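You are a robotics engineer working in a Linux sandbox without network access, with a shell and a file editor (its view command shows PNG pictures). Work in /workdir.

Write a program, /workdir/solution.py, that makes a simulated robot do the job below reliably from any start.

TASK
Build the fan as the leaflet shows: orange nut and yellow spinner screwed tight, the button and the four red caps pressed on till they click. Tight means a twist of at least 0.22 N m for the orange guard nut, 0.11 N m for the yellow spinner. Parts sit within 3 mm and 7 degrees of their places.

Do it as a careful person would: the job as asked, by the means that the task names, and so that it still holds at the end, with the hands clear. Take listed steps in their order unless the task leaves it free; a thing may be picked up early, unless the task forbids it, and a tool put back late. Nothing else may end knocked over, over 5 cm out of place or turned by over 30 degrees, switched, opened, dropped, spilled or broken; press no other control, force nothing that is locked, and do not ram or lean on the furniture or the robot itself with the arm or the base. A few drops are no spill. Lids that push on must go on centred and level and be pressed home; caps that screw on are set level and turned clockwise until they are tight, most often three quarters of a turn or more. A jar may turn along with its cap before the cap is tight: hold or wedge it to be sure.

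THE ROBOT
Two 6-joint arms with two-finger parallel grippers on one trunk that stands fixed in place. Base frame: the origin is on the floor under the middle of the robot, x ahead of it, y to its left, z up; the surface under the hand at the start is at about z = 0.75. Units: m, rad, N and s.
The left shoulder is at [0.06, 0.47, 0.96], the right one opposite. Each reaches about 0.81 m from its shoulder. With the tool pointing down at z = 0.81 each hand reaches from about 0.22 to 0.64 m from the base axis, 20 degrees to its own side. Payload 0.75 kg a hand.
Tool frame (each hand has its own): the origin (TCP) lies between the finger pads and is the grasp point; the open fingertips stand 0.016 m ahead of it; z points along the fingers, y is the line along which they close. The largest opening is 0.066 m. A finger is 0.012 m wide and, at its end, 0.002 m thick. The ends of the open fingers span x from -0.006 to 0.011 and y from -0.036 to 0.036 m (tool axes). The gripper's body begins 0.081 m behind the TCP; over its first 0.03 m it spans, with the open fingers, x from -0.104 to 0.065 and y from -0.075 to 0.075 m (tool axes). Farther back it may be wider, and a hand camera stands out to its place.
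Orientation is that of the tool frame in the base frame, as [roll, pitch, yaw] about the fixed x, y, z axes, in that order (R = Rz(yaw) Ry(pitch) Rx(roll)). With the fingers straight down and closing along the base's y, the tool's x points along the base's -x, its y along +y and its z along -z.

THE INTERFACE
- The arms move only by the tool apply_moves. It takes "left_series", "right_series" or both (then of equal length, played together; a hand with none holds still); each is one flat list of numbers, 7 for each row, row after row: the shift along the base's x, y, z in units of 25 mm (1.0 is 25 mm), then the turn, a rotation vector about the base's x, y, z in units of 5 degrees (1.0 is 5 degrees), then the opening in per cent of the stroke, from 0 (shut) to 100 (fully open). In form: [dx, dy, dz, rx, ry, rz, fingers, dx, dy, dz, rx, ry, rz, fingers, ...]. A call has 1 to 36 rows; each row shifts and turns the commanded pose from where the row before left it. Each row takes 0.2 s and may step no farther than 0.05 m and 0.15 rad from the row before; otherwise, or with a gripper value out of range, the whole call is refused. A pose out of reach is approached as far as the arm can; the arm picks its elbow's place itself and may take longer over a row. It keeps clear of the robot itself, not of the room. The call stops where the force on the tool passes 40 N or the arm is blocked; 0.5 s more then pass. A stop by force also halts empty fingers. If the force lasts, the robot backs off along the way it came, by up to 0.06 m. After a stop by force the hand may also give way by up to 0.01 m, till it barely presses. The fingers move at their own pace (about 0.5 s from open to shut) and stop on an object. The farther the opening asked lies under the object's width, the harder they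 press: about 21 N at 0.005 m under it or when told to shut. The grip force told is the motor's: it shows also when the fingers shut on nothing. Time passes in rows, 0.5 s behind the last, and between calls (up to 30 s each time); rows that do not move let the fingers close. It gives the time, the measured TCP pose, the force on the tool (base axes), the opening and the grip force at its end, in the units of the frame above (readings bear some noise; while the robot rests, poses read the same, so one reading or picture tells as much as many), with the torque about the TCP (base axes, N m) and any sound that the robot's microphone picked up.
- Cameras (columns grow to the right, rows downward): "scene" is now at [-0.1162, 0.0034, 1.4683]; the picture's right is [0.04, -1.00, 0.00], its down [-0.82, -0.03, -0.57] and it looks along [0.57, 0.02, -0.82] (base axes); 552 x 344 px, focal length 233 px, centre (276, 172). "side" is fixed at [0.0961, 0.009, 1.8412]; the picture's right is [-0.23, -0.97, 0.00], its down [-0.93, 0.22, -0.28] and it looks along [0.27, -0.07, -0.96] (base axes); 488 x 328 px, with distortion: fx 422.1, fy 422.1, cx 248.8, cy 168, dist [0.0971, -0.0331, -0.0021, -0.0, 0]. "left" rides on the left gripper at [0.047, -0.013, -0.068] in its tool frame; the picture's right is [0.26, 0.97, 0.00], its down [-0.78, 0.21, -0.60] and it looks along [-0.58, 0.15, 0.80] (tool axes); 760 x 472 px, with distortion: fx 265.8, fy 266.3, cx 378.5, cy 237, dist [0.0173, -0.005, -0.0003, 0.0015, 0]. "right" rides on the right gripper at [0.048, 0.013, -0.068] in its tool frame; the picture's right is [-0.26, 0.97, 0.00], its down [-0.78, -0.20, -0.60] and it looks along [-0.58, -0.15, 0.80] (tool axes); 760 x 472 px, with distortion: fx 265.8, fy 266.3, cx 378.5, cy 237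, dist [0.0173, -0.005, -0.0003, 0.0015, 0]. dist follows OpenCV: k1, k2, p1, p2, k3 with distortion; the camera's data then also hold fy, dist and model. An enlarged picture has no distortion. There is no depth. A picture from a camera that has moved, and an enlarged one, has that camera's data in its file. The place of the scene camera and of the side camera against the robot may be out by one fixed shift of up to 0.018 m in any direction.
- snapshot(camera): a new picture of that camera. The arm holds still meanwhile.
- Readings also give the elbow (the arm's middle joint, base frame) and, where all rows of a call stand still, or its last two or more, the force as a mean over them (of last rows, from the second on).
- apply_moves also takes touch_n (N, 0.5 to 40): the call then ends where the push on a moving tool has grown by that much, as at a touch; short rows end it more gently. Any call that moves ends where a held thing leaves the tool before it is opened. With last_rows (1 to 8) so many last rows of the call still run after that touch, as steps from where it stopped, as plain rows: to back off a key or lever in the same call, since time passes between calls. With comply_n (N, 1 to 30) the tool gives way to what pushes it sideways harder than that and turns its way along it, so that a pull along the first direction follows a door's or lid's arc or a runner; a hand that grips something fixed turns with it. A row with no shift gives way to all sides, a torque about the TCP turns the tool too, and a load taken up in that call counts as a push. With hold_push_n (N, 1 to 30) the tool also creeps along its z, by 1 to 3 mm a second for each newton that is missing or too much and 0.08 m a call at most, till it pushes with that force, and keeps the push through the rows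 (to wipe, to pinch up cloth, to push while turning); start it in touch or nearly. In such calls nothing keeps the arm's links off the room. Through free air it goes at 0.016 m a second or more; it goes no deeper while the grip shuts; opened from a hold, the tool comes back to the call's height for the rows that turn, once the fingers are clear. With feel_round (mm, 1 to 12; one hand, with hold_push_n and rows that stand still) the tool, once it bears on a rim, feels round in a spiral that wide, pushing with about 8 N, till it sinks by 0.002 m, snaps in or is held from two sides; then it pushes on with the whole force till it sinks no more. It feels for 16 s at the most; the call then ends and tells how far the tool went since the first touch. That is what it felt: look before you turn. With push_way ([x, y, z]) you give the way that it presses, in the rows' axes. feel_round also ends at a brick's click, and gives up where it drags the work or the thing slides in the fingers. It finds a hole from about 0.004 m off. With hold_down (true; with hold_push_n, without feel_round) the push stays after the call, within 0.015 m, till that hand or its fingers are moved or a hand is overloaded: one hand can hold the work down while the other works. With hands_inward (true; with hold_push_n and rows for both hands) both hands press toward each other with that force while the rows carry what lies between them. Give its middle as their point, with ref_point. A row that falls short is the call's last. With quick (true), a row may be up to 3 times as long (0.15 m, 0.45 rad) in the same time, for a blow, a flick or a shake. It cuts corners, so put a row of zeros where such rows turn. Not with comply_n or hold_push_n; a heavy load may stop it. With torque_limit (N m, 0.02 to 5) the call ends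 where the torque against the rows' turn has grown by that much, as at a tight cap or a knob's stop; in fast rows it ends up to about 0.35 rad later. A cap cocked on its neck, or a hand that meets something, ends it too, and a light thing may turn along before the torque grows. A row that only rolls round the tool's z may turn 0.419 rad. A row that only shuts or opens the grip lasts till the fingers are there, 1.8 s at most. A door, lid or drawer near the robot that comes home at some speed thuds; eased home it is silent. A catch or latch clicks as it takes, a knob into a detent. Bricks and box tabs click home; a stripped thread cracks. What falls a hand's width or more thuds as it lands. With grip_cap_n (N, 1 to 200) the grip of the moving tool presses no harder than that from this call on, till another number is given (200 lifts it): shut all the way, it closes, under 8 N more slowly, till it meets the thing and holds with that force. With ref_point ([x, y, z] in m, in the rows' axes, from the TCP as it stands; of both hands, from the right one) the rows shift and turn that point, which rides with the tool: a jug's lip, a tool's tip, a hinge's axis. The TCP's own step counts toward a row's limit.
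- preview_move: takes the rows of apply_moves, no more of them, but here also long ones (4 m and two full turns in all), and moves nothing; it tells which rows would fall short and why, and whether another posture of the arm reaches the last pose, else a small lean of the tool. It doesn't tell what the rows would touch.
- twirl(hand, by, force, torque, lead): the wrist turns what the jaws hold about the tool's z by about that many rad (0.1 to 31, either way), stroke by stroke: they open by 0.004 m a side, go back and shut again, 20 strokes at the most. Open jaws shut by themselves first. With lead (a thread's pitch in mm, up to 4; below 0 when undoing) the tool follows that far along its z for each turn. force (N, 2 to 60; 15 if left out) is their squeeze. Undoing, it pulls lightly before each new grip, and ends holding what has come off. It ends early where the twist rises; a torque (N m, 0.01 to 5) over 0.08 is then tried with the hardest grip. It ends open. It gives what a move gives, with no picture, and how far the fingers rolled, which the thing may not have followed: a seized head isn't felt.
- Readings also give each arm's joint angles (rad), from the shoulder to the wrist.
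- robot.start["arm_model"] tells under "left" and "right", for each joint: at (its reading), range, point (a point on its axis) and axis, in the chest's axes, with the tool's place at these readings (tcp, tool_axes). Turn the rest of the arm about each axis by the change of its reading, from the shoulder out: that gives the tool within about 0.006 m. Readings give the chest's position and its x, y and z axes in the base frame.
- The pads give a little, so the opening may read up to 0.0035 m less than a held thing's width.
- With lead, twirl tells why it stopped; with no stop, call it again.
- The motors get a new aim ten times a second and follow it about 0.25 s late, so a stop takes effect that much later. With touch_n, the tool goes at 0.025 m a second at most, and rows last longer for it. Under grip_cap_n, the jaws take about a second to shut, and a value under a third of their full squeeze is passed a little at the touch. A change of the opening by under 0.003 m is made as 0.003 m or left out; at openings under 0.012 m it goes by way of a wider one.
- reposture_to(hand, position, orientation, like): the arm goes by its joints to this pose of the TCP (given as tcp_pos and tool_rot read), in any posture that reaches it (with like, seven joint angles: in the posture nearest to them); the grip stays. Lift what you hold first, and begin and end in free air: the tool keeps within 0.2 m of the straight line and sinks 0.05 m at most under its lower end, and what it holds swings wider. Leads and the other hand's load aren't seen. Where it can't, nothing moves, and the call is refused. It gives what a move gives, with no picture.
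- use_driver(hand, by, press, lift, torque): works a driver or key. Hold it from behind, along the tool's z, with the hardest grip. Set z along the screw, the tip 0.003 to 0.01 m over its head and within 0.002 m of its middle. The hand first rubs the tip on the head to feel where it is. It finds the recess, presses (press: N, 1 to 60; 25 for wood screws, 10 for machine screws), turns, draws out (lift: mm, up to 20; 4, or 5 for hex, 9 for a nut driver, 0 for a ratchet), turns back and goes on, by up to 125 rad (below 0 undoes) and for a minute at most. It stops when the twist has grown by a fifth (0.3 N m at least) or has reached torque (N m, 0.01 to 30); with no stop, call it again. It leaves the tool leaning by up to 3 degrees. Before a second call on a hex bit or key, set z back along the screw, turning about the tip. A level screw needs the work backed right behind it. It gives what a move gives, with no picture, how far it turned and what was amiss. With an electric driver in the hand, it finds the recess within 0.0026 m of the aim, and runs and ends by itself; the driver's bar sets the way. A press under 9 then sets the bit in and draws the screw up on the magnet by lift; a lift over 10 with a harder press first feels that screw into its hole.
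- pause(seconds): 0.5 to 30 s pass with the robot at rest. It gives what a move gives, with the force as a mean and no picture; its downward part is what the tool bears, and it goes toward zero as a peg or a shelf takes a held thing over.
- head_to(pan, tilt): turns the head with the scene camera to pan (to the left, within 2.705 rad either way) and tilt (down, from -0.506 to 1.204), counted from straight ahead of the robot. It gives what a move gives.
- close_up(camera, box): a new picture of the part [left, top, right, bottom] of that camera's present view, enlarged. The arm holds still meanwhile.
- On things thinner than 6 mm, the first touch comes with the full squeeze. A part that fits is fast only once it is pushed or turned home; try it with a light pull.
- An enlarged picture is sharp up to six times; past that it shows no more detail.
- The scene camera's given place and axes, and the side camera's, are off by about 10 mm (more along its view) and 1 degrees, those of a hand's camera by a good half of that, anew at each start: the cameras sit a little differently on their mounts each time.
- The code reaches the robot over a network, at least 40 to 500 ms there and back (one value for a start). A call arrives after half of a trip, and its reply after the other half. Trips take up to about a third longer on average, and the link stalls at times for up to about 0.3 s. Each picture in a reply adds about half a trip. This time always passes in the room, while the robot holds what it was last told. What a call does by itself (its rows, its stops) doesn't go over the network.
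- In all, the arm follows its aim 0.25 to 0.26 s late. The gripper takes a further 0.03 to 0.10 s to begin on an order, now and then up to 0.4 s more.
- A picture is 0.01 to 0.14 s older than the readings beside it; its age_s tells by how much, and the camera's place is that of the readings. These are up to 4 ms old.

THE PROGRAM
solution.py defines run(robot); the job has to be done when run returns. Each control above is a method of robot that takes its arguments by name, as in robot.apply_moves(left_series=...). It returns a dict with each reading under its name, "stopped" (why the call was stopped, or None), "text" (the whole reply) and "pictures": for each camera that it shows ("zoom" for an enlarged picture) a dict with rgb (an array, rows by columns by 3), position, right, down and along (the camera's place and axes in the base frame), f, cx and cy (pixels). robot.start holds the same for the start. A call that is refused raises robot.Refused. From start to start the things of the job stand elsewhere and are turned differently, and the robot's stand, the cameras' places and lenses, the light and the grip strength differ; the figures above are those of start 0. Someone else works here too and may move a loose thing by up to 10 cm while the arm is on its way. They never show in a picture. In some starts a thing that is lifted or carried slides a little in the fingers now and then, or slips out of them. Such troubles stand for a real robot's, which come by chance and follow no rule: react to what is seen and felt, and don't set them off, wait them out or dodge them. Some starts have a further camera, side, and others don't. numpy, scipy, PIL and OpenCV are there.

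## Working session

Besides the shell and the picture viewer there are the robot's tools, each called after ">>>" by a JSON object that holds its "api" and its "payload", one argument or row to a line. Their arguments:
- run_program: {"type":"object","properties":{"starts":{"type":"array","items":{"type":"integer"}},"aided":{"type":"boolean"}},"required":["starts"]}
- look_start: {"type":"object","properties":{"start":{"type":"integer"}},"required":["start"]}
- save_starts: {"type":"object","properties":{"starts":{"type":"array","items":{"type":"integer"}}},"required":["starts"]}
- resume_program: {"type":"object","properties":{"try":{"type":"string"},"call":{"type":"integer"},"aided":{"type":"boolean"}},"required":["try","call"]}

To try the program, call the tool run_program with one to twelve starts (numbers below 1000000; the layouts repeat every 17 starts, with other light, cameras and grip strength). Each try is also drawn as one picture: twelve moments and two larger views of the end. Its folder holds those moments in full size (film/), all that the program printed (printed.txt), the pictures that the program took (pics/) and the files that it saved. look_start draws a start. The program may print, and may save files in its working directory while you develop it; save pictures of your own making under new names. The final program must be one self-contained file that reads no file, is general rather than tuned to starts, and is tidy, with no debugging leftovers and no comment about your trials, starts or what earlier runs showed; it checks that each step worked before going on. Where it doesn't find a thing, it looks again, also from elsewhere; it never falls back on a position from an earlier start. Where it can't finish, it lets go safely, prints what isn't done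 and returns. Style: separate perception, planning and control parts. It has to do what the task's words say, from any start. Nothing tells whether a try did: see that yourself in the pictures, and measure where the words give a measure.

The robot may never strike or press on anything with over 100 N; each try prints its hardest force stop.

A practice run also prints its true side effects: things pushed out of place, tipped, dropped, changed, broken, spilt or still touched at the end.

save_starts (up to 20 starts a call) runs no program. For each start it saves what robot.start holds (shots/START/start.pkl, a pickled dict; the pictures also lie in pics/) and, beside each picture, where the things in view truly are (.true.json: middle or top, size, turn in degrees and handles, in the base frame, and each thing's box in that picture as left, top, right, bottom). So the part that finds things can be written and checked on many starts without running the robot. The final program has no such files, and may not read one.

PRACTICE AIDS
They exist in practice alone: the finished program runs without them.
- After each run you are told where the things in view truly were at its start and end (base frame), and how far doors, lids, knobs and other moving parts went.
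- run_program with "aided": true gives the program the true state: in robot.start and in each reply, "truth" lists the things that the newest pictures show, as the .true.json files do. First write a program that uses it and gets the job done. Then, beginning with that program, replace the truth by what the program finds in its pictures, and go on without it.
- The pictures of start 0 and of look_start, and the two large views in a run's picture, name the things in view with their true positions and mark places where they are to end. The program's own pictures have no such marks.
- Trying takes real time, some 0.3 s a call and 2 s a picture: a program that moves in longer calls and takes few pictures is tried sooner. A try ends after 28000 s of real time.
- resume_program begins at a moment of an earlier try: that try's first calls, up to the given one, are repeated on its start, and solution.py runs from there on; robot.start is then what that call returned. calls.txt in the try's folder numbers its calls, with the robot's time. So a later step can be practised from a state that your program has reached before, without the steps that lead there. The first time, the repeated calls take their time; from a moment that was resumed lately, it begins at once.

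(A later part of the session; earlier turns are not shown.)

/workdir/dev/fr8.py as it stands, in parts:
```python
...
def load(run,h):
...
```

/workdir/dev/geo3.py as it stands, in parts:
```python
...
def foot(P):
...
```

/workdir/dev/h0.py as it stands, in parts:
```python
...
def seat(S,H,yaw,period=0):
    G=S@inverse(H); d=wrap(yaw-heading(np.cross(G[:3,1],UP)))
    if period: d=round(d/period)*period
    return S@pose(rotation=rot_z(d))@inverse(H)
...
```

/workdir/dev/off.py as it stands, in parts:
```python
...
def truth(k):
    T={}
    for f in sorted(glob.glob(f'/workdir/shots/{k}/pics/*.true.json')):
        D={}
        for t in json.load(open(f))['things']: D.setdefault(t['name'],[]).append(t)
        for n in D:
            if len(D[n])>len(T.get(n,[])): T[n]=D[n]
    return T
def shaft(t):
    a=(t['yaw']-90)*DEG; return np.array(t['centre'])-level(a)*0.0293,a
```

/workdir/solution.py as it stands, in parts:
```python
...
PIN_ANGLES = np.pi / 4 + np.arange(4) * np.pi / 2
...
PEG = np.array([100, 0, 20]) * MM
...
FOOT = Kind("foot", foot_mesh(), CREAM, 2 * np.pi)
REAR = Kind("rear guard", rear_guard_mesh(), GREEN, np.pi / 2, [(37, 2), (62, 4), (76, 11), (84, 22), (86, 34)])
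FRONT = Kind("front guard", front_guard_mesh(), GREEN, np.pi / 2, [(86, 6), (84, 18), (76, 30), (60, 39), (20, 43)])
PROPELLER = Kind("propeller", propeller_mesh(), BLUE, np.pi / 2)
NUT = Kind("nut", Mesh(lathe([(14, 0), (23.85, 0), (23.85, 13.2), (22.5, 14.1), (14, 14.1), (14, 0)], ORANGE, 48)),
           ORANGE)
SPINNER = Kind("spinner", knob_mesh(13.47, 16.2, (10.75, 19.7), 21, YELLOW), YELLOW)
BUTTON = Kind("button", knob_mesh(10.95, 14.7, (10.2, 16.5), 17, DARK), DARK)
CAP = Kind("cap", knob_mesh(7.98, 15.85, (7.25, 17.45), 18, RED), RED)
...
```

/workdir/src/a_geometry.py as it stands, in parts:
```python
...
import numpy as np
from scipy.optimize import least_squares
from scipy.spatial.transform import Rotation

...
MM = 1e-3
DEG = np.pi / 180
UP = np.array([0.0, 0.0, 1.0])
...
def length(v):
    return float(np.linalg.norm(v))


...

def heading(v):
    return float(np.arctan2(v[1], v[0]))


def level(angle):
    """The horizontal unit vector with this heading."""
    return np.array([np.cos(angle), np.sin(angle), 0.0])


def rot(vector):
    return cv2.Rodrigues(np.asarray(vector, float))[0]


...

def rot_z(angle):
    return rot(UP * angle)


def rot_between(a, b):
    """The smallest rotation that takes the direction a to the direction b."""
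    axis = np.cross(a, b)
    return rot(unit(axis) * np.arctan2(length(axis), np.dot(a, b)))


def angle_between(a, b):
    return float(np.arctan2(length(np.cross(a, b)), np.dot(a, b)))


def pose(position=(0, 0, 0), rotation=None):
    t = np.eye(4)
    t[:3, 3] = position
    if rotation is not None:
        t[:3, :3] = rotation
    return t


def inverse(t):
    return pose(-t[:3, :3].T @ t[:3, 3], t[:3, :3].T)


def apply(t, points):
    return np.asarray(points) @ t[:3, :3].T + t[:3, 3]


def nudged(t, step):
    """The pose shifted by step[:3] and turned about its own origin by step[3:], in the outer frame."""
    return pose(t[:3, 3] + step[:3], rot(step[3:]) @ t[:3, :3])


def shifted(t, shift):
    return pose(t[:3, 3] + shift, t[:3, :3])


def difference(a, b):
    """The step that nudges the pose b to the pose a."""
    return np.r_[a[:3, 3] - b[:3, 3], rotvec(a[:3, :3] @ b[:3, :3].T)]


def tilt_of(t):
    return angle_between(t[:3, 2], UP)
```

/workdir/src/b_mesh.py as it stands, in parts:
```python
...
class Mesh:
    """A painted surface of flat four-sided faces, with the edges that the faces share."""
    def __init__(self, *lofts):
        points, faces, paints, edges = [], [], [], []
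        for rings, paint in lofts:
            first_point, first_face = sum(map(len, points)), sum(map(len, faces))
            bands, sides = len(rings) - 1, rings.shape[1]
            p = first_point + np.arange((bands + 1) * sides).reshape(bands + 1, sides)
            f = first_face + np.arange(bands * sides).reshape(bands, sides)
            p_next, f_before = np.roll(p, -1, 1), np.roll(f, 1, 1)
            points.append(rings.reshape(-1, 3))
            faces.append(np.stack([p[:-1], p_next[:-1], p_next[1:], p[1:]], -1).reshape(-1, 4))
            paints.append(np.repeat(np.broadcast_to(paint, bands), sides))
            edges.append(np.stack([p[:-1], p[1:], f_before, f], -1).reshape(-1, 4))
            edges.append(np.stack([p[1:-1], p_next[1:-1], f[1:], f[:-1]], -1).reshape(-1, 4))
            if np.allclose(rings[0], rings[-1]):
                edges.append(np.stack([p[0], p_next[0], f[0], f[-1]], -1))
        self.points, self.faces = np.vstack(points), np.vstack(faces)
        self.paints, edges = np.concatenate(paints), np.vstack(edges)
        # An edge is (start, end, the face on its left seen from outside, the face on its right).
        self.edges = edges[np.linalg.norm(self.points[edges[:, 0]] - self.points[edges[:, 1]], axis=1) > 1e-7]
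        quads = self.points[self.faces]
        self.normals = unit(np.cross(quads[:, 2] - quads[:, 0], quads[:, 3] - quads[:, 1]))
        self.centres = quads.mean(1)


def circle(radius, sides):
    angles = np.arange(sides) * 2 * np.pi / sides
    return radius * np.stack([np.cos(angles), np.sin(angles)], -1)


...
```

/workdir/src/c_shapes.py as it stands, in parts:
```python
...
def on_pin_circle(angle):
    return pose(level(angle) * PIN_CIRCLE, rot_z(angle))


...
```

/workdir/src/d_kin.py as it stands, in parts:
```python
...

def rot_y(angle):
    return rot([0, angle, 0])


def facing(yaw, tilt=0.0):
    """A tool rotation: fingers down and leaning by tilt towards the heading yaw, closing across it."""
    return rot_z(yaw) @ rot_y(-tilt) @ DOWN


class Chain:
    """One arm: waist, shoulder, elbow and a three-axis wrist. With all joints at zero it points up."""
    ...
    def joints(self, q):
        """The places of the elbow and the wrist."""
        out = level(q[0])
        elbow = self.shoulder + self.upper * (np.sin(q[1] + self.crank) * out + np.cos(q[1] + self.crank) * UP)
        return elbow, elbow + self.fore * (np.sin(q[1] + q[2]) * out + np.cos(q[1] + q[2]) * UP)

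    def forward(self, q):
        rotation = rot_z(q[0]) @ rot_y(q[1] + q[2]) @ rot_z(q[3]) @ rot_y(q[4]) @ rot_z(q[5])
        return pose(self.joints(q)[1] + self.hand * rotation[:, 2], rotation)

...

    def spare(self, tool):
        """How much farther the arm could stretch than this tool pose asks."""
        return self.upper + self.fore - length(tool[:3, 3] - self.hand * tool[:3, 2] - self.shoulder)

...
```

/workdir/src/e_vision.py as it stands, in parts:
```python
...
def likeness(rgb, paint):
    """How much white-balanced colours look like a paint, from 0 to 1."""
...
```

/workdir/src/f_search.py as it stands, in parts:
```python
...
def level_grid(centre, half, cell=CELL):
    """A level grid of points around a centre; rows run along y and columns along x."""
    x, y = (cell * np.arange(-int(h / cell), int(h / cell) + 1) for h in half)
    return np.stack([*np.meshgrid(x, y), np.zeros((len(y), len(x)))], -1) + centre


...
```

View /workdir/tmp/m.png

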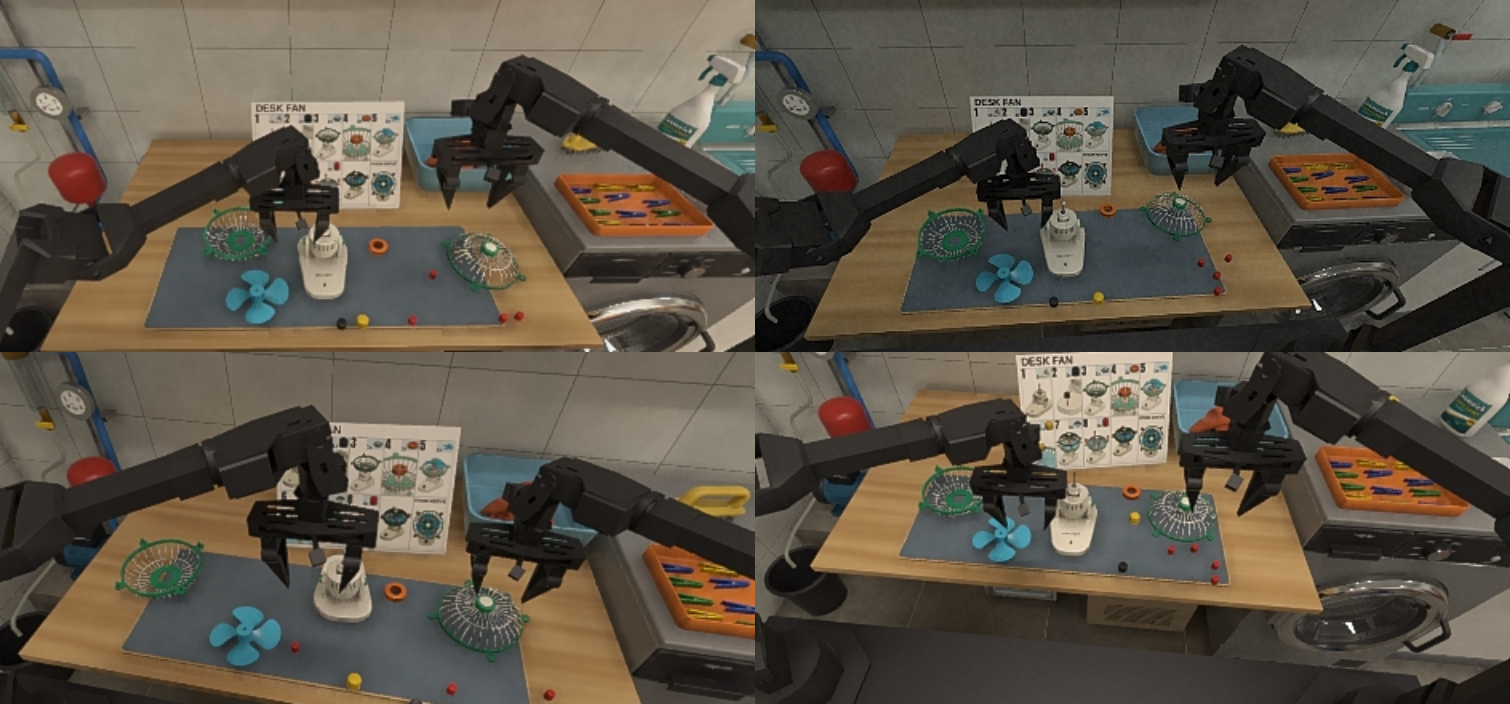

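```bash
cd /workdir; python3 - <<'E'
s=open('src/d_kin.py').read()
a=s.index('    def spare(self, tool):')
s=s[:a]+'''    def to_wrist(self, tools):
        return tools[..., :3, 3] - self.hand * tools[..., :3, 2] - self.shoulder

    def spare(self, tools):
        """How much farther the arm could stretch than a tool pose, or each of an array of them, asks."""
        return self.upper + self.fore - np.linalg.norm(self.to_wrist(tools), axis=-1)

    def solve(self, tools):
        """The joint angles for tool poses, elbow up; a pose out of reach gives the stretched arm."""
        x, y, z = np.moveaxis(self.to_wrist(tools), -1, 0)
        waist = np.arctan2(y, x)
        bend = np.arccos(np.clip((x * x + y * y + z * z - self.upper ** 2 - self.fore ** 2)
                                 / (2 * self.upper * self.fore), -1, 1))
        lean = (np.arctan2(np.hypot(x, y), z)
                - np.arctan2(self.fore * np.sin(bend), self.upper + self.fore * np.cos(bend)))
        cw, sw, cp, sp = np.cos(waist), np.sin(waist), np.cos(lean + bend), np.sin(lean + bend)
        forearm = np.stack([cw * cp, sw * cp, -sp, -sw, cw, 0 * cw, cw * sp, sw * sp, cp], -1)
        w = forearm.reshape(*waist.shape, 3, 3) @ tools[..., :3, :3]
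        return np.stack([waist, lean - self.crank, bend + self.crank, np.arctan2(w[..., 1, 2], w[..., 0, 2]),
                         np.arccos(np.clip(w[..., 2, 2], -1, 1)), np.arctan2(w[..., 2, 1], -w[..., 2, 0])], -1)

    def strain(self, tools):
        """A cost for tool poses that grows towards full stretch and a straight wrist; infinite out of reach."""
        q, spare = self.solve(tools), self.spare(tools)
        within = ((q > self.limits[:, 0] + 0.15) & (q < self.limits[:, 1] - 0.15)).all(-1)
        within &= (spare > 8 * MM) & (q[..., 4] > 0.3) & (np.abs(q[..., 3]) < 1.3)
        cost = (1.5 * shortfall(spare, 40 * MM) ** 2 + 4 * shortfall(q[..., 4], 0.8) ** 2
                + 0.5 * q[..., 3] ** 2 + 0.03 * q[..., 5] ** 2)
        return np.where(within, cost, np.inf)

    def drawn_in(self, tool, spare=12 * MM):
        """A tool pose, brought towards the shoulder as far as the reach asks."""
        while self.spare(tool) < spare and length(self.to_wrist(tool)[:2]) > 0.1:
            tool = shifted(tool, -3 * MM * level(heading(self.to_wrist(tool))))
        return tool
'''
s=s.replace('''def rot_y(angle):
    return rot([0, angle, 0])


''','')
open('src/d_kin.py','w').write(s)
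s=open('src/a_geometry.py').read()
s=s.replace('from scipy.optimize import least_squares\n','from scipy.spatial import cKDTree\n')
s=s.replace('''def rot_z(angle):
    return rot(UP * angle)
''','''def rot_y(angle):
    return rot([0, angle, 0])


def rot_z(angle):
    return rot(UP * angle)
''')
s=s.replace('''def heading(v):''','''def shortfall(value, ample):
    """By what share a value falls short of an ample one."""
    return np.maximum(0, 1 - value / ample)


def heading(v):''')
s=s.replace('''def shifted(t, shift):
    return pose(t[:3, 3] + shift, t[:3, :3])
''','''def shifted(t, shift):
    return pose(shift) @ t


def lifted(t, height):
    return shifted(t, height * UP)


def backed(t, distance):
    """The pose drawn back along its own z."""
    return t @ pose(-distance * UP)


def turns_about_z(angles):
    return np.array([pose(rotation=rot_z(angle)) for angle in angles])
''')
open('src/a_geometry.py','w').write(s)
s=open('src/b_mesh.py').read()
s=s.replace('''        points, faces, paints, edges = [], [], [], []
''','''        self.lofts = lofts
        points, faces, paints, edges = [], [], [], []
''')
s=s.replace('''def circle(radius, sides):''','''def joined(*bodies):
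    """One mesh from (mesh, pose) pairs."""
    return Mesh(*((apply(place, rings), paint) for mesh, place in bodies for rings, paint in mesh.lofts))


def circle(radius, sides):''')
open('src/b_mesh.py','w').write(s)
E
cat > src/c_world.py <<'E'

# ======================================================================================
# The leaflet's steps, and what is known of the work place
# ======================================================================================


@dataclass(eq=False)
class Step:
    """One part to be fitted. The heights are those of its underside above its home."""
    kind: Kind
    home: np.ndarray        # its pose in the foot's frame
    over: float             # where it is clear of everything below it
    entry: float            # where it meets what it goes on
    rest: float = 0.0       # where it comes to rest unless it is pressed or screwed on
    twist: float = 0.0      # the torque to tighten it with, with a margin over what the task asks
    clicks: bool = False


STEPS = [Step(BUTTON, pose(PEG + 2 * MM * UP), 8 * MM, 8 * MM, 3 * MM, clicks=True),
         Step(REAR, pose(95 * MM * UP), 61 * MM, 17.5 * MM),
         Step(NUT, pose(98.1 * MM * UP), 57.9 * MM, 14.4 * MM, 5.4 * MM, twist=0.38),
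         Step(PROPELLER, pose(117 * MM * UP), 39 * MM, 39 * MM),
         Step(SPINNER, pose(145 * MM * UP), 11 * MM, 11 * MM, 5.5 * MM, twist=0.24),
         Step(FRONT, pose(137.1 * MM * UP), 30 * MM, 12.7 * MM),
         *(Step(CAP, lifted(on_pin_circle(angle), 141 * MM), 8.8 * MM, 8.8 * MM, 3 * MM, clicks=True)
           for angle in PIN_ANGLES)]


@dataclass(eq=False)
class Part:
    kind: Kind
    place: np.ndarray


@dataclass
class World:
    board: np.ndarray
    foot: Part
    loose: list                                     # the parts that lie about; one in a hand is not among them
    fitted: dict = field(default_factory=dict)      # the part on the fan for each step, in the order of fitting

    @property
    def fan(self):
        return [self.foot, *self.fitted.values()]

    @property
    def parts(self):
        return self.fan + self.loose

    def on_fan(self, kind):
        return next((part for part in self.fan if part.kind is kind), None)

    def move_fan(self, motion):
        for part in self.fan:
            part.place = motion @ part.place

    def beyond_board(self, points):
        """How far points lie outside the board's edge; negative on the board."""
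        return (np.abs(apply(inverse(self.board), points)[..., :2]) - BOARD_HALF).max(-1)

    def floor(self, points):
        return np.where(self.beyond_board(points) < 0, BOARD_TOP, TABLE_TOP)

    def without(self, *parts):
        return World(self.board, self.foot, [part for part in self.loose if part not in parts], self.fitted)

    def before(self, step, foot_place):
        """The world as it will be when a step's turn has come, with the foot at a given place."""
        earlier = STEPS[:STEPS.index(step)]
        loose = [part for part in self.loose if part.kind is step.kind or all(part.kind is not s.kind for s in earlier)]
        return World(self.board, Part(FOOT, foot_place), loose, {s: Part(s.kind, foot_place @ s.home) for s in earlier})
E
mv src/c_world.py src/d_world.py; mv src/d_kin.py src/d_kin.py; ls src
cat > src/h_room.py <<'E'

# ======================================================================================
# Planning: room for the hand, and routes
# ======================================================================================

AMPLE = 25 * MM             # more room than this is of no further use
FOREARM_RADIUS = 45 * MM
# A finger's sections from the palm to the tip: z, least and greatest x, and thickness.
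FINGER_SECTIONS = np.array([(-81, -24, 26, 52), (-38, -21, 24, 46), (-24, -16, 16.4, 19.7), (16, -3, 9.5, 2.5)]) * MM
# The low and high corners of the camera and of the gripper's body, with y folded to its size.
HAND_BOXES = np.array([[(26, 0, -90), (72, 38, -52)], [(-104, 0, -200), (65, 75, -81)]]) * MM


def surroundings(board):
    """Points on what stands around the board: the leaflet and the tub behind it, the furniture beside the table."""
    rise, y = np.meshgrid(np.arange(0, 0.28, 0.02), np.arange(-0.6, 0.6, 0.02))
    behind = np.stack([BOARD_HALF[0] + 0.03 + 0.5 * rise, y, rise], -1).reshape(-1, 3)
    rise, x = np.meshgrid(np.arange(0, 0.13, 0.02), np.arange(-0.1, 0.3, 0.02))
    beside = np.stack([x, np.full_like(x, BOARD_HALF[1] + 0.18), rise], -1).reshape(-1, 3)
    return apply(board, np.vstack([behind, beside, beside * [1, -1, 1]]))


class Obstacles:
    """Everything that a hand has to keep clear of."""

    def __init__(self, world, walls=True):
        self.world = world
        clouds = [apply(part.place, part.kind.cloud) for part in world.parts]
        self.tree = cKDTree(np.vstack(clouds + [surroundings(world.board)] * walls))
        self.high = self.tree.data[self.tree.data[:, 2] > BOARD_TOP + 0.07][::3]

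    def hand_room(self, tool, opening):
        """The least distance from the hand to a thing."""
        points = (self.tree.data - tool[:3, 3]) @ tool[:3, :3]
        x, y, z = points[(points[:, 2] < FINGER_SECTIONS[-1, 0] + AMPLE) & (np.abs(points[:, 1]) < 0.11)].T
        y = np.abs(y)
        depth, back, front, thickness = FINGER_SECTIONS.T
        outside = [[np.maximum(np.interp(z, depth, back) - x, x - np.interp(z, depth, front)),
                    np.maximum(opening / 2 - y, y - opening / 2 - np.interp(z, depth, thickness)), z - depth[-1]]]
        outside += [[np.maximum(low[k] - v, v - high[k]) for k, v in enumerate((x, y, z))] for low, high in HAND_BOXES]
        return float(np.sqrt((np.maximum(outside, 0) ** 2).sum(1).min(initial=AMPLE ** 2)))

    def floor_room(self, tool, opening):
        """How high the fingertips, or with a margin the rest of the hand, are above the board or the table."""
        depth, back, front, _ = FINGER_SECTIONS[-1]
        tips = [(x, y, depth) for x in (back, front) for y in (-opening / 2, opening / 2)]
        corners = [(x, y, high[2]) for low, high in HAND_BOXES for x in (low[0], high[0]) for y in (-high[1], high[1])]
        points = apply(tool, tips + corners)
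        return float((points[:, 2] - self.world.floor(points) - np.repeat([0, 5 * MM], [4, 8])).min())

    def forearm_room(self, chain, tool):
        elbow, wrist = chain.joints(chain.solve(tool))
        points, bone = self.high - elbow, wrist - elbow
        aside = points - np.outer(np.clip(points @ bone / (bone @ bone), 0, 1), bone)
        return float(np.linalg.norm(aside, axis=1).min(initial=np.inf) - FOREARM_RADIUS)

    def room(self, chain, tool, opening, load=None):
        """The least room for an arm and for a load, given as points in the tool frame."""
        rooms = [self.hand_room(tool, opening), self.floor_room(tool, opening), self.forearm_room(chain, tool)]
        if load is not None:
            points = apply(tool, load)
            rooms += [self.tree.query(points, distance_upper_bound=AMPLE)[0].min(), points[:, 2].min() - BOARD_TOP]
        return min(rooms)

    def crowding(self, tool, opening, chain=None):
        """A cost for a hand that works at a pose; infinite where it does not fit."""
        if self.floor_room(tool, opening) < 0.5 * MM or chain and self.forearm_room(chain, tool) < 10 * MM:
            return np.inf
        room = self.hand_room(tool, opening)
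        return 3 * shortfall(room, 7 * MM) ** 2 if room > 1 * MM else np.inf


def rows_for(chain, start, end, speed):
    """How many rows a move between joint angles needs at a speed, 1 being the briskest."""
    step, turn = difference(chain.forward(end), chain.forward(start)), np.abs(end - start)
    return int(np.ceil(max(length(step[:3]) / 0.03, turn[:3].max() / 0.06, turn[3:].max() / 0.1,
                           length(step[3:]) / 0.11, 1e-3) / speed))


def line(chain, start, target, speed):
    """Joint angles along a straight line from joint angles to a pose."""
    tool = chain.forward(start)
    step, count = difference(target, tool), rows_for(chain, start, chain.solve(target), speed)
    return [chain.solve(nudged(tool, step * k / count)) for k in range(1, count + 1)]


def arc(chain, start, target, speed):
    """Joint angles that change evenly from joint angles to those of a pose, gently at both ends."""
    end = chain.solve(target)
    count = rows_for(chain, start, end, speed) + 1
    while True:
        shares = np.interp(np.arange(count + 1), [0, 1, max(count - 1, 1), count], [0, 0.5, count - 1.4, count - 0.9])
        path = start + np.outer(shares / shares[-1], end - start)
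        poses = [chain.forward(q) for q in path]
        steps = np.array([difference(a, b) for a, b in zip(poses, poses[1:])])
        if np.linalg.norm(steps[:, 3:], axis=1).max() < 0.125 and np.linalg.norm(steps[:, :3], axis=1).max() < 0.036:
            return list(path[1:])
        count += 2


def plan_route(chain, start, target, obstacles, opening, load=None, speed=1.0):
    """Joint angles from joint angles to a pose, over whatever is in the way; None if there is no way."""
    ends = [chain.forward(start), target]
    end_rooms = [obstacles.room(chain, end, opening, load) - 2 * MM for end in ends]

    def clear(angles):
        tool = chain.forward(angles)
        near_ends = [room + 0.3 * length(tool[:3, 3] - end[:3, 3]) for room, end in zip(end_rooms, ends)]
        return obstacles.room(chain, tool, opening, load) >= min(20 * MM, *near_ends)

    for height in np.arange(min(end[2, 3] for end in ends), 1.16, 0.025):
        first, last = (chain.drawn_in(lifted(end, height - end[2, 3])) if end[2, 3] < height else None for end in ends)
        path = [start]
        if first is not None:
            path += line(chain, start, first, 0.7 * speed)
            path += path[-1:]
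        path += arc(chain, path[-1], target if last is None else last, speed)
        if last is not None:
            path += path[-1:] + line(chain, path[-1], target, 0.7 * speed)
        if all(clear(b) and clear((a + b) / 2) for a, b in zip(path, path[1:])):
            return path[1:]
    return None
E
cat > src/i_holds.py <<'E'

# ======================================================================================
# Planning: how to hold a part and where to take it
# ======================================================================================

FULL_OPENING = 66 * MM
LOOK_BACK = 55 * MM         # how far short of a part the hand stops to look at it
HOVER = 12 * MM             # how high a part is held over its seat for the last look
STEEPEST = 38 * DEG         # how far the hand can lean just above the board
RELAY_COST = 3.0
YAWS = np.arange(24) * 15 * DEG


@dataclass
class Grip:
    """Where the pads take a part."""
    height: float
    width: float
    gap: float = 18 * MM    # how much wider the fingers open to pass it
    radius: float = 0.0     # how far from its axis

    @property
    def wide(self):
        return min(FULL_OPENING, self.width + self.gap)

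    @property
    def loose(self):
        """The opening that just frees the part."""
        return self.width + 8 * MM


GRIPS = {FOOT: Grip(107 * MM, 27 * MM), REAR: Grip(36 * MM, 5 * MM, 23 * MM, 85.5 * MM),
         FRONT: Grip(51 * MM, 40 * MM), PROPELLER: Grip(24.5 * MM, 32.2 * MM), NUT: Grip(10 * MM, 47.7 * MM),
         SPINNER: Grip(12 * MM, 27 * MM), BUTTON: Grip(11 * MM, 22 * MM), CAP: Grip(12 * MM, 16 * MM)}


def hold_pose(kind, side, tilt, hand=1):
    """The tool's pose in a part's frame. A leaning hand holds nearer to its tips, which keeps them off the floor."""
    grip, rotation = GRIPS[kind], facing(side, tilt)
    pad = np.array([3.6, 0, 11 + 3 * np.sin(2 * tilt) ** 2]) * MM
    return pose(grip.height * UP + hand * grip.radius * level(side + np.pi / 2) - rotation @ pad, rotation)


def likenesses(kind):
    """The turns about its axis that make no difference to a part's fit."""
    return turns_about_z(np.arange(4) * np.pi / 2 if kind in (REAR, FRONT) else YAWS)


@functools.cache
def holds_of(kind):
    """The tilts of the distinct ways to hold a part, and their poses by way and by likeness."""
    tilts = [0, 8, 15, 22, 29, 36, 42] + [50, 58, 90, 135] * (kind.radius < 15 * MM or kind is NUT)
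    ways = list(itertools.product(YAWS[:6] if kind in (REAR, FRONT) else [0.0],
                                  np.unique(np.outer(tilts, [DEG, -DEG])), (1, -1) if kind is REAR else (1,)))
    return np.array([way[1] for way in ways]), np.array([likenesses(kind) @ hold_pose(kind, *way) for way in ways])


def tilt_cost(tilts):
    return 0.5 * (tilts / (30 * DEG)) ** 2 * np.where(tilts < 0, 1.5, 1)


def add_crowding(costs, obstacles, tools, opening, chain=None):
    for index in zip(*np.nonzero(np.isfinite(costs))):
        costs[index] += obstacles.crowding(tools[index], opening, chain)
    return costs


def pick_costs(chain, kind, tools, obstacles=None):
    """What it costs to take or leave a part at each of an array of tool poses."""
    costs = chain.strain(tools) + 0.2 * chain.strain(backed(tools, LOOK_BACK)) + 5 * tools[..., 2, 1] ** 2
    costs[tools[..., 2, 2] > -np.cos(48 * DEG)] = np.inf
    return add_crowding(costs, obstacles, tools, GRIPS[kind].wide, chain) if obstacles else costs


def seat_costs(chain, step, tools, obstacles=None):
    """What it costs to bring a part home with each of an array of tool poses."""
    costs = chain.strain(lifted(tools, step.over + HOVER)) + 0.2 * chain.strain(tools)
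    costs[tools[..., 2, 2] > -np.cos(48 * DEG)] = np.inf
    return add_crowding(costs, obstacles, tools, GRIPS[step.kind].loose, chain) if obstacles else costs


@functools.cache
def seat_crowding(step):
    """The crowding of each of a part's holds at its seat, which is the same wherever the fan stands."""
    place = pose(WORK_PLACE)
    obstacles = Obstacles(World(place, None, []).before(step, place), walls=False)
    tools = place @ step.home @ holds_of(step.kind)[1]
    costs = np.where(tools[..., 2, 2] < -np.cos(48 * DEG), 0, np.inf)
    return add_crowding(costs, obstacles, tools, GRIPS[step.kind].loose)


def seat_costs_by_way(chain, step, foot_place, obstacles=None):
    tilts, holds = holds_of(step.kind)
    costs = seat_costs(chain, step, foot_place @ step.home @ holds, obstacles)
    return (costs if obstacles else costs + seat_crowding(step)).min(1) + tilt_cost(tilts)


@dataclass
class Transfer:
    """A part to be taken by an arm with a hold; it goes to its seat, or else to a spot on the board."""
    cost: float
    side: str = None
    part: Part = None
    hold: np.ndarray = None
    spot: np.ndarray = None


NO_TRANSFER = Transfer(np.inf)


def cheapest(plans):
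    return min(plans, key=lambda plan: plan.cost, default=NO_TRANSFER)


def plan_fitting(chains, world, parts, step):
    """The best way to take one of these parts straight to its seat."""
    holds, obstacles, plans = holds_of(step.kind)[1], Obstacles(world), []
    for side, chain in chains.items():
        seats = seat_costs_by_way(chain, step, world.foot.place, obstacles)
        ways = np.flatnonzero(np.isfinite(seats))
        for part in parts if len(ways) else []:
            costs = pick_costs(chain, part.kind, part.place @ holds[ways], obstacles) + seats[ways, None]
            best = np.unravel_index(np.argmin(costs), costs.shape)
            plans.append(Transfer(costs[best], side, part, holds[ways][best]))
    return cheapest(plans)


def plan_seating(chain, world, step, held):
    """The turn about its axis with which a part in the hand is best brought home; None if there is none."""
    turns = likenesses(step.kind) if step.kind in (REAR, FRONT) else turns_about_z(np.arange(72) * 5 * DEG)
    tools = world.foot.place @ step.home @ turns @ inverse(held)
    costs = seat_costs(chain, step, tools, Obstacles(world))
    return turns[np.argmin(costs)] if np.isfinite(costs.min()) else None


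def resting_pose(kind, tilt):
    """How a part that is held with a tilt is set down: upright, at a lean that it drops back from, or on its side."""
    if abs(tilt) > 70 * DEG:
        rotation = rot_y(np.sign(tilt) * np.pi / 2)
        return pose(kind.radius * UP - rotation[:, 2] * kind.height / 2, rotation)
    lean = np.sign(tilt) * max(0.0, abs(tilt) - STEEPEST)
    return pose(kind.radius * abs(np.sin(lean)) * UP, rot_y(lean))


def free_spots(kind, *worlds):
    """Places on the board where a part can stand clear of everything in each of these worlds, and their costs."""
    margin = min(kind.radius, 40 * MM) + 15 * MM
    spots = apply(worlds[0].board, level_grid(np.zeros(3), BOARD_HALF - margin, 20 * MM).reshape(-1, 3))
    things = np.vstack([apply(part.place, part.kind.cloud)[:, :2] for world in worlds for part in world.parts])
    gaps = cKDTree(things).query(spots[:, :2])[0] - kind.radius
    return spots[gaps > 20 * MM], 2 * shortfall(gaps[gaps > 20 * MM], 70 * MM) ** 2


def onward_cost(chains, kind, place, seats, obstacles=None):
    """What it costs to take a part on from a place: to its seat if it stands there, else to stand it up."""
    tilts, holds = holds_of(kind)
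    best = np.inf
    for side, chain in chains.items():
        after = seats[side] if tilt_of(place) < 1 else np.where(np.abs(tilts) < 70 * DEG, RELAY_COST, np.inf)
        ways = np.isfinite(after)
        best = (pick_costs(chain, kind, place @ holds[ways], obstacles) + after[ways, None]).min(initial=best)
    return best


def plan_relay(chains, world, part, step, later, keep_clear=()):
    """The best way to set a part down where it can be fitted from, in the world as it will later be."""
    kind, (tilts, holds) = part.kind, holds_of(part.kind)
    rest, later = world.without(part), later.without(part)
    now, meanwhile, afterwards = Obstacles(world), Obstacles(rest), Obstacles(later)
    seats = {side: seat_costs_by_way(chain, step, later.foot.place, afterwards) for side, chain in chains.items()}
    spots, spot_costs = free_spots(kind, rest, later, *keep_clear)
    turns, options = turns_about_z(YAWS), []
    resting = np.array([resting_pose(kind, tilt) for tilt in tilts])
    standing = [onward_cost(chains, kind, pose(spot), seats) for spot in spots]
    for side, chain in chains.items():
        picks = pick_costs(chain, kind, part.place @ holds, now)
        ways = np.flatnonzero(np.isfinite(picks.min(1)))
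        ways_cost = picks.min(1)[ways] + tilt_cost(np.minimum(np.abs(tilts[ways]), 70 * DEG))
        for spot, spot_cost, onward in zip(spots, spot_costs, standing) if len(ways) else []:
            places = pose(spot) @ turns @ resting[ways, None]
            costs = pick_costs(chain, kind, places @ holds[ways, :1]) + ways_cost[:, None]
            costs += spot_cost + onward + length(spot - part.place[:3, 3])
            for way, turn in zip(*np.unravel_index(np.argsort(costs, None)[:24:4], costs.shape)):
                hold = holds[ways[way], np.argmin(picks[ways[way]])]
                place = places[way, turn] @ holds[ways[way], 0] @ inverse(hold)
                options.append((Transfer(costs[way, turn], side, part, hold, place), onward))
    plans = []
    for plan, onward in sorted(options, key=lambda option: option[0].cost):
        if len(plans) == 12 or plan.cost >= cheapest(plans).cost:
            break
        plan.cost += meanwhile.crowding(plan.spot @ plan.hold, GRIPS[kind].wide, chains[plan.side])
        if np.isfinite(plan.cost):
            settled = plan.spot if tilt_of(plan.spot) > 1 else righted(plan.spot)
            plan.cost += onward_cost(chains, kind, settled, seats, afterwards) - onward
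        if np.isfinite(plan.cost):
            plans.append(plan)
    return cheapest(plans)
E
cat > src/j_station.py <<'E'

# ======================================================================================
# Planning: where to build the fan
# ======================================================================================

EDGE_MARGIN = 68 * MM       # how far inside the board's edge the shaft has to stay
SCREW_LOOK = 25 * MM        # how high over its grip the hand looks at a part that it is going to screw on


def screwing_pose(step, foot_place):
    """The tool's place for screwing a part on: right over it, with the fingertips clear of what it comes down on."""
    return apply(foot_place, step.home[:3, 3] + (6.5 * MM + FINGER_SECTIONS[-1, 0]) * UP)


def screwing_cost(chain, step, foot_place):
    point = screwing_pose(step, foot_place)
    tool = pose(point, facing(heading(point - chain.shoulder)))
    return float(chain.strain(tool) + chain.strain(lifted(tool, SCREW_LOOK)))


def waypoints(start, end, count):
    return [nudged(start, difference(end, start) * share) for share in np.linspace(0, 1, count)]


def in_the_way(world, station):
    """The loose parts that the foot would sweep on its way to a station."""
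    sole = FOOT.cloud[FOOT.cloud[:, 2] < 6 * MM][::8]
    swept = cKDTree(np.vstack([apply(place, sole)[:, :2] for place in waypoints(world.foot.place, station, 6)]))
    return [part for part in world.loose if swept.query(part.place[:2, 3])[0] < part.kind.radius + 15 * MM]


def station_cost(chains, world, station, steps, picks):
    """An estimate of what it costs to do these steps with the foot at a station."""
    cost = sum(min(screwing_cost(chain, step, station) for chain in chains.values()) for step in steps if step.twist)
    moved = not np.allclose(station, world.foot.place)
    blocking, unused = in_the_way(world, station) if moved and np.isfinite(cost) else [], list(world.loose)
    for step in steps:
        if not np.isfinite(cost):
            break
        seats = {side: seat_costs_by_way(chain, step, station) for side, chain in chains.items()}
        relay = min(costs.min() for costs in seats.values()) + RELAY_COST * (3 if step.kind.radius > 0.05 else 1)
        options = {part: min(relay, *((picks[side, part] + seats[side]).min() for side in chains))
                   for part in unused if part.kind is step.kind}
        part = min(options, key=options.get)
        overhung = length((part.place - station)[:2, 3]) < 0.14 + part.kind.radius / 2 and step not in STEPS[:2]
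        cost += relay if overhung or part in blocking else options[part]
        unused.remove(part)
    motion = difference(station, world.foot.place)
    return cost + moved * (2 + 10 * length(motion[:3]) + 2 * length(motion[3:]))


def plan_station(chains, world, steps):
    """Where the foot should stand for these steps, which may be where it is; None if no place will do."""
    obstacles = Obstacles(World(world.board, Part(FOOT, lifted(world.foot.place, -1.0)), world.loose))
    picks = {(side, part): pick_costs(chain, part.kind, part.place @ holds_of(part.kind)[1], obstacles).min(1)
             for side, chain in chains.items() for part in world.loose}
    here, reach = world.foot.place, BOARD_HALF - EDGE_MARGIN
    grid = np.stack(np.meshgrid(np.linspace(-1, 1, 13), np.linspace(-1, 1, 45), [0]), -1).reshape(-1, 3)
    points = [point for point in apply(world.board, grid * np.r_[reach, 0]) if length(point - here[:3, 3]) < 0.3]
    stations = [here] + [pose(point, rot_z(heading(here[:3, 0]) + turn))
                         for point in points for turn in np.arange(-2, 3) * 18 * DEG]
    costs = [station_cost(chains, world, station, steps, picks) for station in stations]
    return stations[np.argmin(costs)] if np.isfinite(min(costs)) else None


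def plan_drag(chains, world, station):
    """How to draw the fan to a station, or else as far towards it as one hold allows."""
    kind = NUT if world.on_fan(NUT) else FOOT
    handle, (tilts, holds) = world.on_fan(kind), holds_of(kind)
    obstacles, here = Obstacles(world), world.foot.place
    tools = handle.place @ holds
    starts = {side: pick_costs(chain, kind, tools, obstacles) + tilt_cost(tilts)[:, None]
              for side, chain in chains.items()}
    for share in (1.0, 0.7, 0.5, 0.3):
        motion, plans = nudged(here, difference(station, here) * share) @ inverse(here), []
        for side, chain in chains.items():
            costs = starts[side] + chain.strain(lifted(motion @ tools, 25 * MM)) + chain.strain(lifted(tools, 25 * MM))
            costs[np.abs(chain.solve(motion @ tools) - chain.solve(tools)).max(-1) > 2] = np.inf
            best = np.unravel_index(np.argmin(costs), costs.shape)
            plans.append(Transfer(costs[best], side, handle, holds[best], motion @ handle.place))
        if np.isfinite(cheapest(plans).cost):
            return cheapest(plans)
    return NO_TRANSFER


def plan_clearing(chains, world, station):
    """A relay for a part that is in the foot's way or that the fan would shut in; none when nothing is left."""
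    moved = not np.allclose(station, world.foot.place)
    blocking = in_the_way(world, station) if moved else []
    lane = [World(world.board, Part(FOOT, place), []) for place in waypoints(world.foot.place, station, 4)]
    for part in sorted(world.loose, key=lambda part: part.kind.radius):
        step = [step for step in STEPS if step.kind is part.kind][0]
        later = world.before(step, station)
        tools, obstacles = part.place @ holds_of(part.kind)[1], Obstacles(later)
        if part in blocking or min(pick_costs(chain, part.kind, tools, obstacles).min() for chain in chains.values()) > 3:
            plan = plan_relay(chains, world, part, step, later, lane)
            if np.isfinite(plan.cost):
                return plan
    return NO_TRANSFER
E
cat >> src/a_geometry.py <<'E'


def righted(t):
    """The pose with its z turned straight up."""
    return pose(t[:3, 3], rot_between(t[:3, 2], UP) @ t[:3, :3])
E
cat > dev/plan1.py <<'E'
exec(open('/workdir/dev/off.py').read())
NAMES={'rear guard':(REAR,0),'front guard':(FRONT,0),'blue propeller':(PROPELLER,0),'black push button':(BUTTON,0),'orange guard nut':(NUT,0),'yellow spinner':(SPINNER,0),'red guard cap':(CAP,0)}
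def world_of(k,rng):
    T={}
    for j in (k+34,k+17,k):
        for n,v in truth(j).items():
            if len(v)>=len(T.get(n,[])): T[n]=v
    c,a=shaft(T['fan foot with motor'][0]); b=T['fan parts board'][0]['centre']
    W=World(pose([b[0],b[1],BOARD_TOP]),Part(FOOT,pose([c[0],c[1],BOARD_TOP],rot_z(a))),[])
    for n,(kind,_) in NAMES.items():
        for t in T[n]:
            p=np.array([*t['centre'][:2],0.]); p[2]=W.floor(p); P=pose(p,rot_z((t['yaw'] or 0)*DEG if kind.period else 0))
            if kind is CAP and t['centre'][2]<.7585: P=pose(p,rot_z(rng.uniform(0,6.3)))@resting_pose(CAP,np.pi/2)
            W.loose.append(Part(kind,P))
    return W
def desc(p,ch):
    T=p.part.place@p.hold
    return '%s:%s t%.0f c%.1f'%(p.part.kind.name[:5],p.side[0],angle_between(p.hold[:3,2],-UP)/DEG*np.sign(-p.hold[2,0]+1e-9),p.cost)+('' if p.spot is None else '->(%.0f,%.0f)%s'%(*(p.spot[:2,3]*1e3),'L' if tilt_of(p.spot)>1 else ''))
def dry(k,seed=0):
    rng=np.random.default_rng(seed+k); W=world_of(k,rng); st=pickle.load(open(f'shots/{k}/start.pkl','rb')); ch={h:Chain(st,h) for h in ('left','right')}; out=[]
    def relay(p): out.append('R['+desc(p,ch)+']'); p.part.place=p.spot if tilt_of(p.spot)>1 else pose([*p.spot[:2,3],BOARD_TOP],righted(p.spot)[:3,:3])
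    def station(steps):
        S=plan_station(ch,W,steps)
        if S is None: out.append('NOSTATION'); return
        d=difference(S,W.foot.place); out.append('S(%.0f,%.0f d%.0f a%.0f L%.0f R%.0f)'%(*(S[:2,3]*1e3),length(d[:3])*1e3,d[5]/DEG,*[length((S[:3,3]-c.shoulder)[:2])*1e3 for c in ch.values()]))
        for _ in range(9):
            p=plan_clearing(ch,W,S)
            if not p.part: break
            relay(p)
        if length(d)>0 and in_the_way(W,S): out.append('BLOCKED '+in_the_way(W,S)[0].kind.name)
        for _ in range(3):
            if length(difference(S,W.foot.place))<1e-3: break
            p=plan_drag(ch,W,S)
            if not p.part: out.append('NODRAG'); break
            out.append('D['+desc(p,ch)+']'); W.move_fan(p.spot@inverse(p.part.place))
    for i,step in enumerate(STEPS):
        if i==1 or i==0 and not plan_fitting(ch,W,[q for q in W.loose if q.kind is BUTTON],step).cost<5:
            if i==0 or 'S(' not in ''.join(out): station(STEPS[i:])
        for tries in range(4):
            parts=[q for q in W.loose if q.kind is step.kind]; p=plan_fitting(ch,W,parts,step)
            if p.cost<np.inf: break
            p=cheapest(plan_relay(ch,W,q,step,W) for q in parts)
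            if p.cost==np.inf: out.append('FAIL '+step.kind.name); p=Transfer(0,'x',parts[0],np.eye(4)); break
            relay(p)
        out.append(desc(p,ch)); W.loose.remove(p.part); p.part.place=W.foot.place@step.home; W.fitted[step]=p.part
    return out
if __name__=='__main__':
    for k in map(int,sys.argv[1:]):
        t=time.time(); o=dry(k); print(k,'%.0fs'%(time.time()-t),' '.join(o),flush=True)
E
export OMP_NUM_THREADS=1 OPENBLAS_NUM_THREADS=1; timeout 550 python3 dev/plan1.py 16 0
```

```text
a_geometry.py
b_mesh.py
c_shapes.py
d_kin.py
d_world.py
e_vision.py
f_search.py
g_calibration.py
h_room.py
k_arm.pymv: 'src/d_kin.py' and 'src/d_kin.py' are the same file
Traceback (most recent call last):
  File "/workdir/dev/plan1.py", line 49, in <module>
    t=time.time(); o=dry(k); print(k,'%.0fs'%(time.time()-t),' '.join(o),flush=True)
                     ~~~^^^
  File "/workdir/dev/plan1.py", line 37, in dry
    if i==1 or i==0 and not plan_fitting(ch,W,[q for q in W.loose if q.kind is BUTTON],step).cost<5:
                            ~~~~~~~~~~~~^^^^^^^^^^^^^^^^^^^^^^^^^^^^^^^^^^^^^^^^^^^^^^^^^^^^
  File "/workdir/src/i_holds.py", line 117, in plan_fitting
    holds, obstacles, plans = holds_of(step.kind)[1], Obstacles(world), []
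                              ~~~~~~~~^^^^^^^^^^^
  File "/workdir/src/i_holds.py", line 52, in holds_of
    tilts = [0, 8, 15, 22, 29, 36, 42] + [50, 58, 90, 135] * (kind.radius < 15 * MM or kind is NUT)
                                         ~~~~~~~~~~~~~~~~~~^~~~~~~~~~~~~~~~~~~~~~~~~~~~~~~~~~~~~~~~
TypeError: can't multiply sequence by non-int of type 'numpy.bool'
```

```bash
cd /workdir; sed -i 's/\[50, 58, 90, 135\] \* (kind.radius < 15 \* MM or kind is NUT)/[50, 58, 90, 135] * (kind in SMALL)/' src/i_holds.py; cat >> src/c_shapes.py <<'E'
SMALL = (NUT, SPINNER, BUTTON, CAP)
E
export OMP_NUM_THREADS=1 OPENBLAS_NUM_THREADS=1; (timeout 550 python3 dev/plan1.py 16 & timeout 550 python3 dev/plan1.py 0; wait)
```

```text
0 31s butto:r t-8 c0.2 S(358,-35 d193 a0 L587 R527) D[foot:r t29 c0.9->(358,-35)] rear :l t0 c0.0 nut:r t8 c0.0 prope:l t15 c0.3 spinn:r t-29 c1.9 front:r t0 c0.7 cap:r t0 c0.0 cap:r t-8 c0.3 cap:r t-15 c3.5 FAIL cap cap:x t180 c0.0
16 35s butto:l t15 c0.2 S(387,-96 d145 a0 L653 R497) R[spinn:r t-8 c0.3->(345,-350)] D[foot:l t29 c0.6->(387,-96)] rear :l t22 c0.6 nut:r t22 c0.7 prope:l t29 c1.0 spinn:r t-8 c0.1 front:r t0 c0.5 cap:r t0 c0.1 cap:r t-8 c0.1 cap:l t-36 c3.1 cap:r t-15 c1.6
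```

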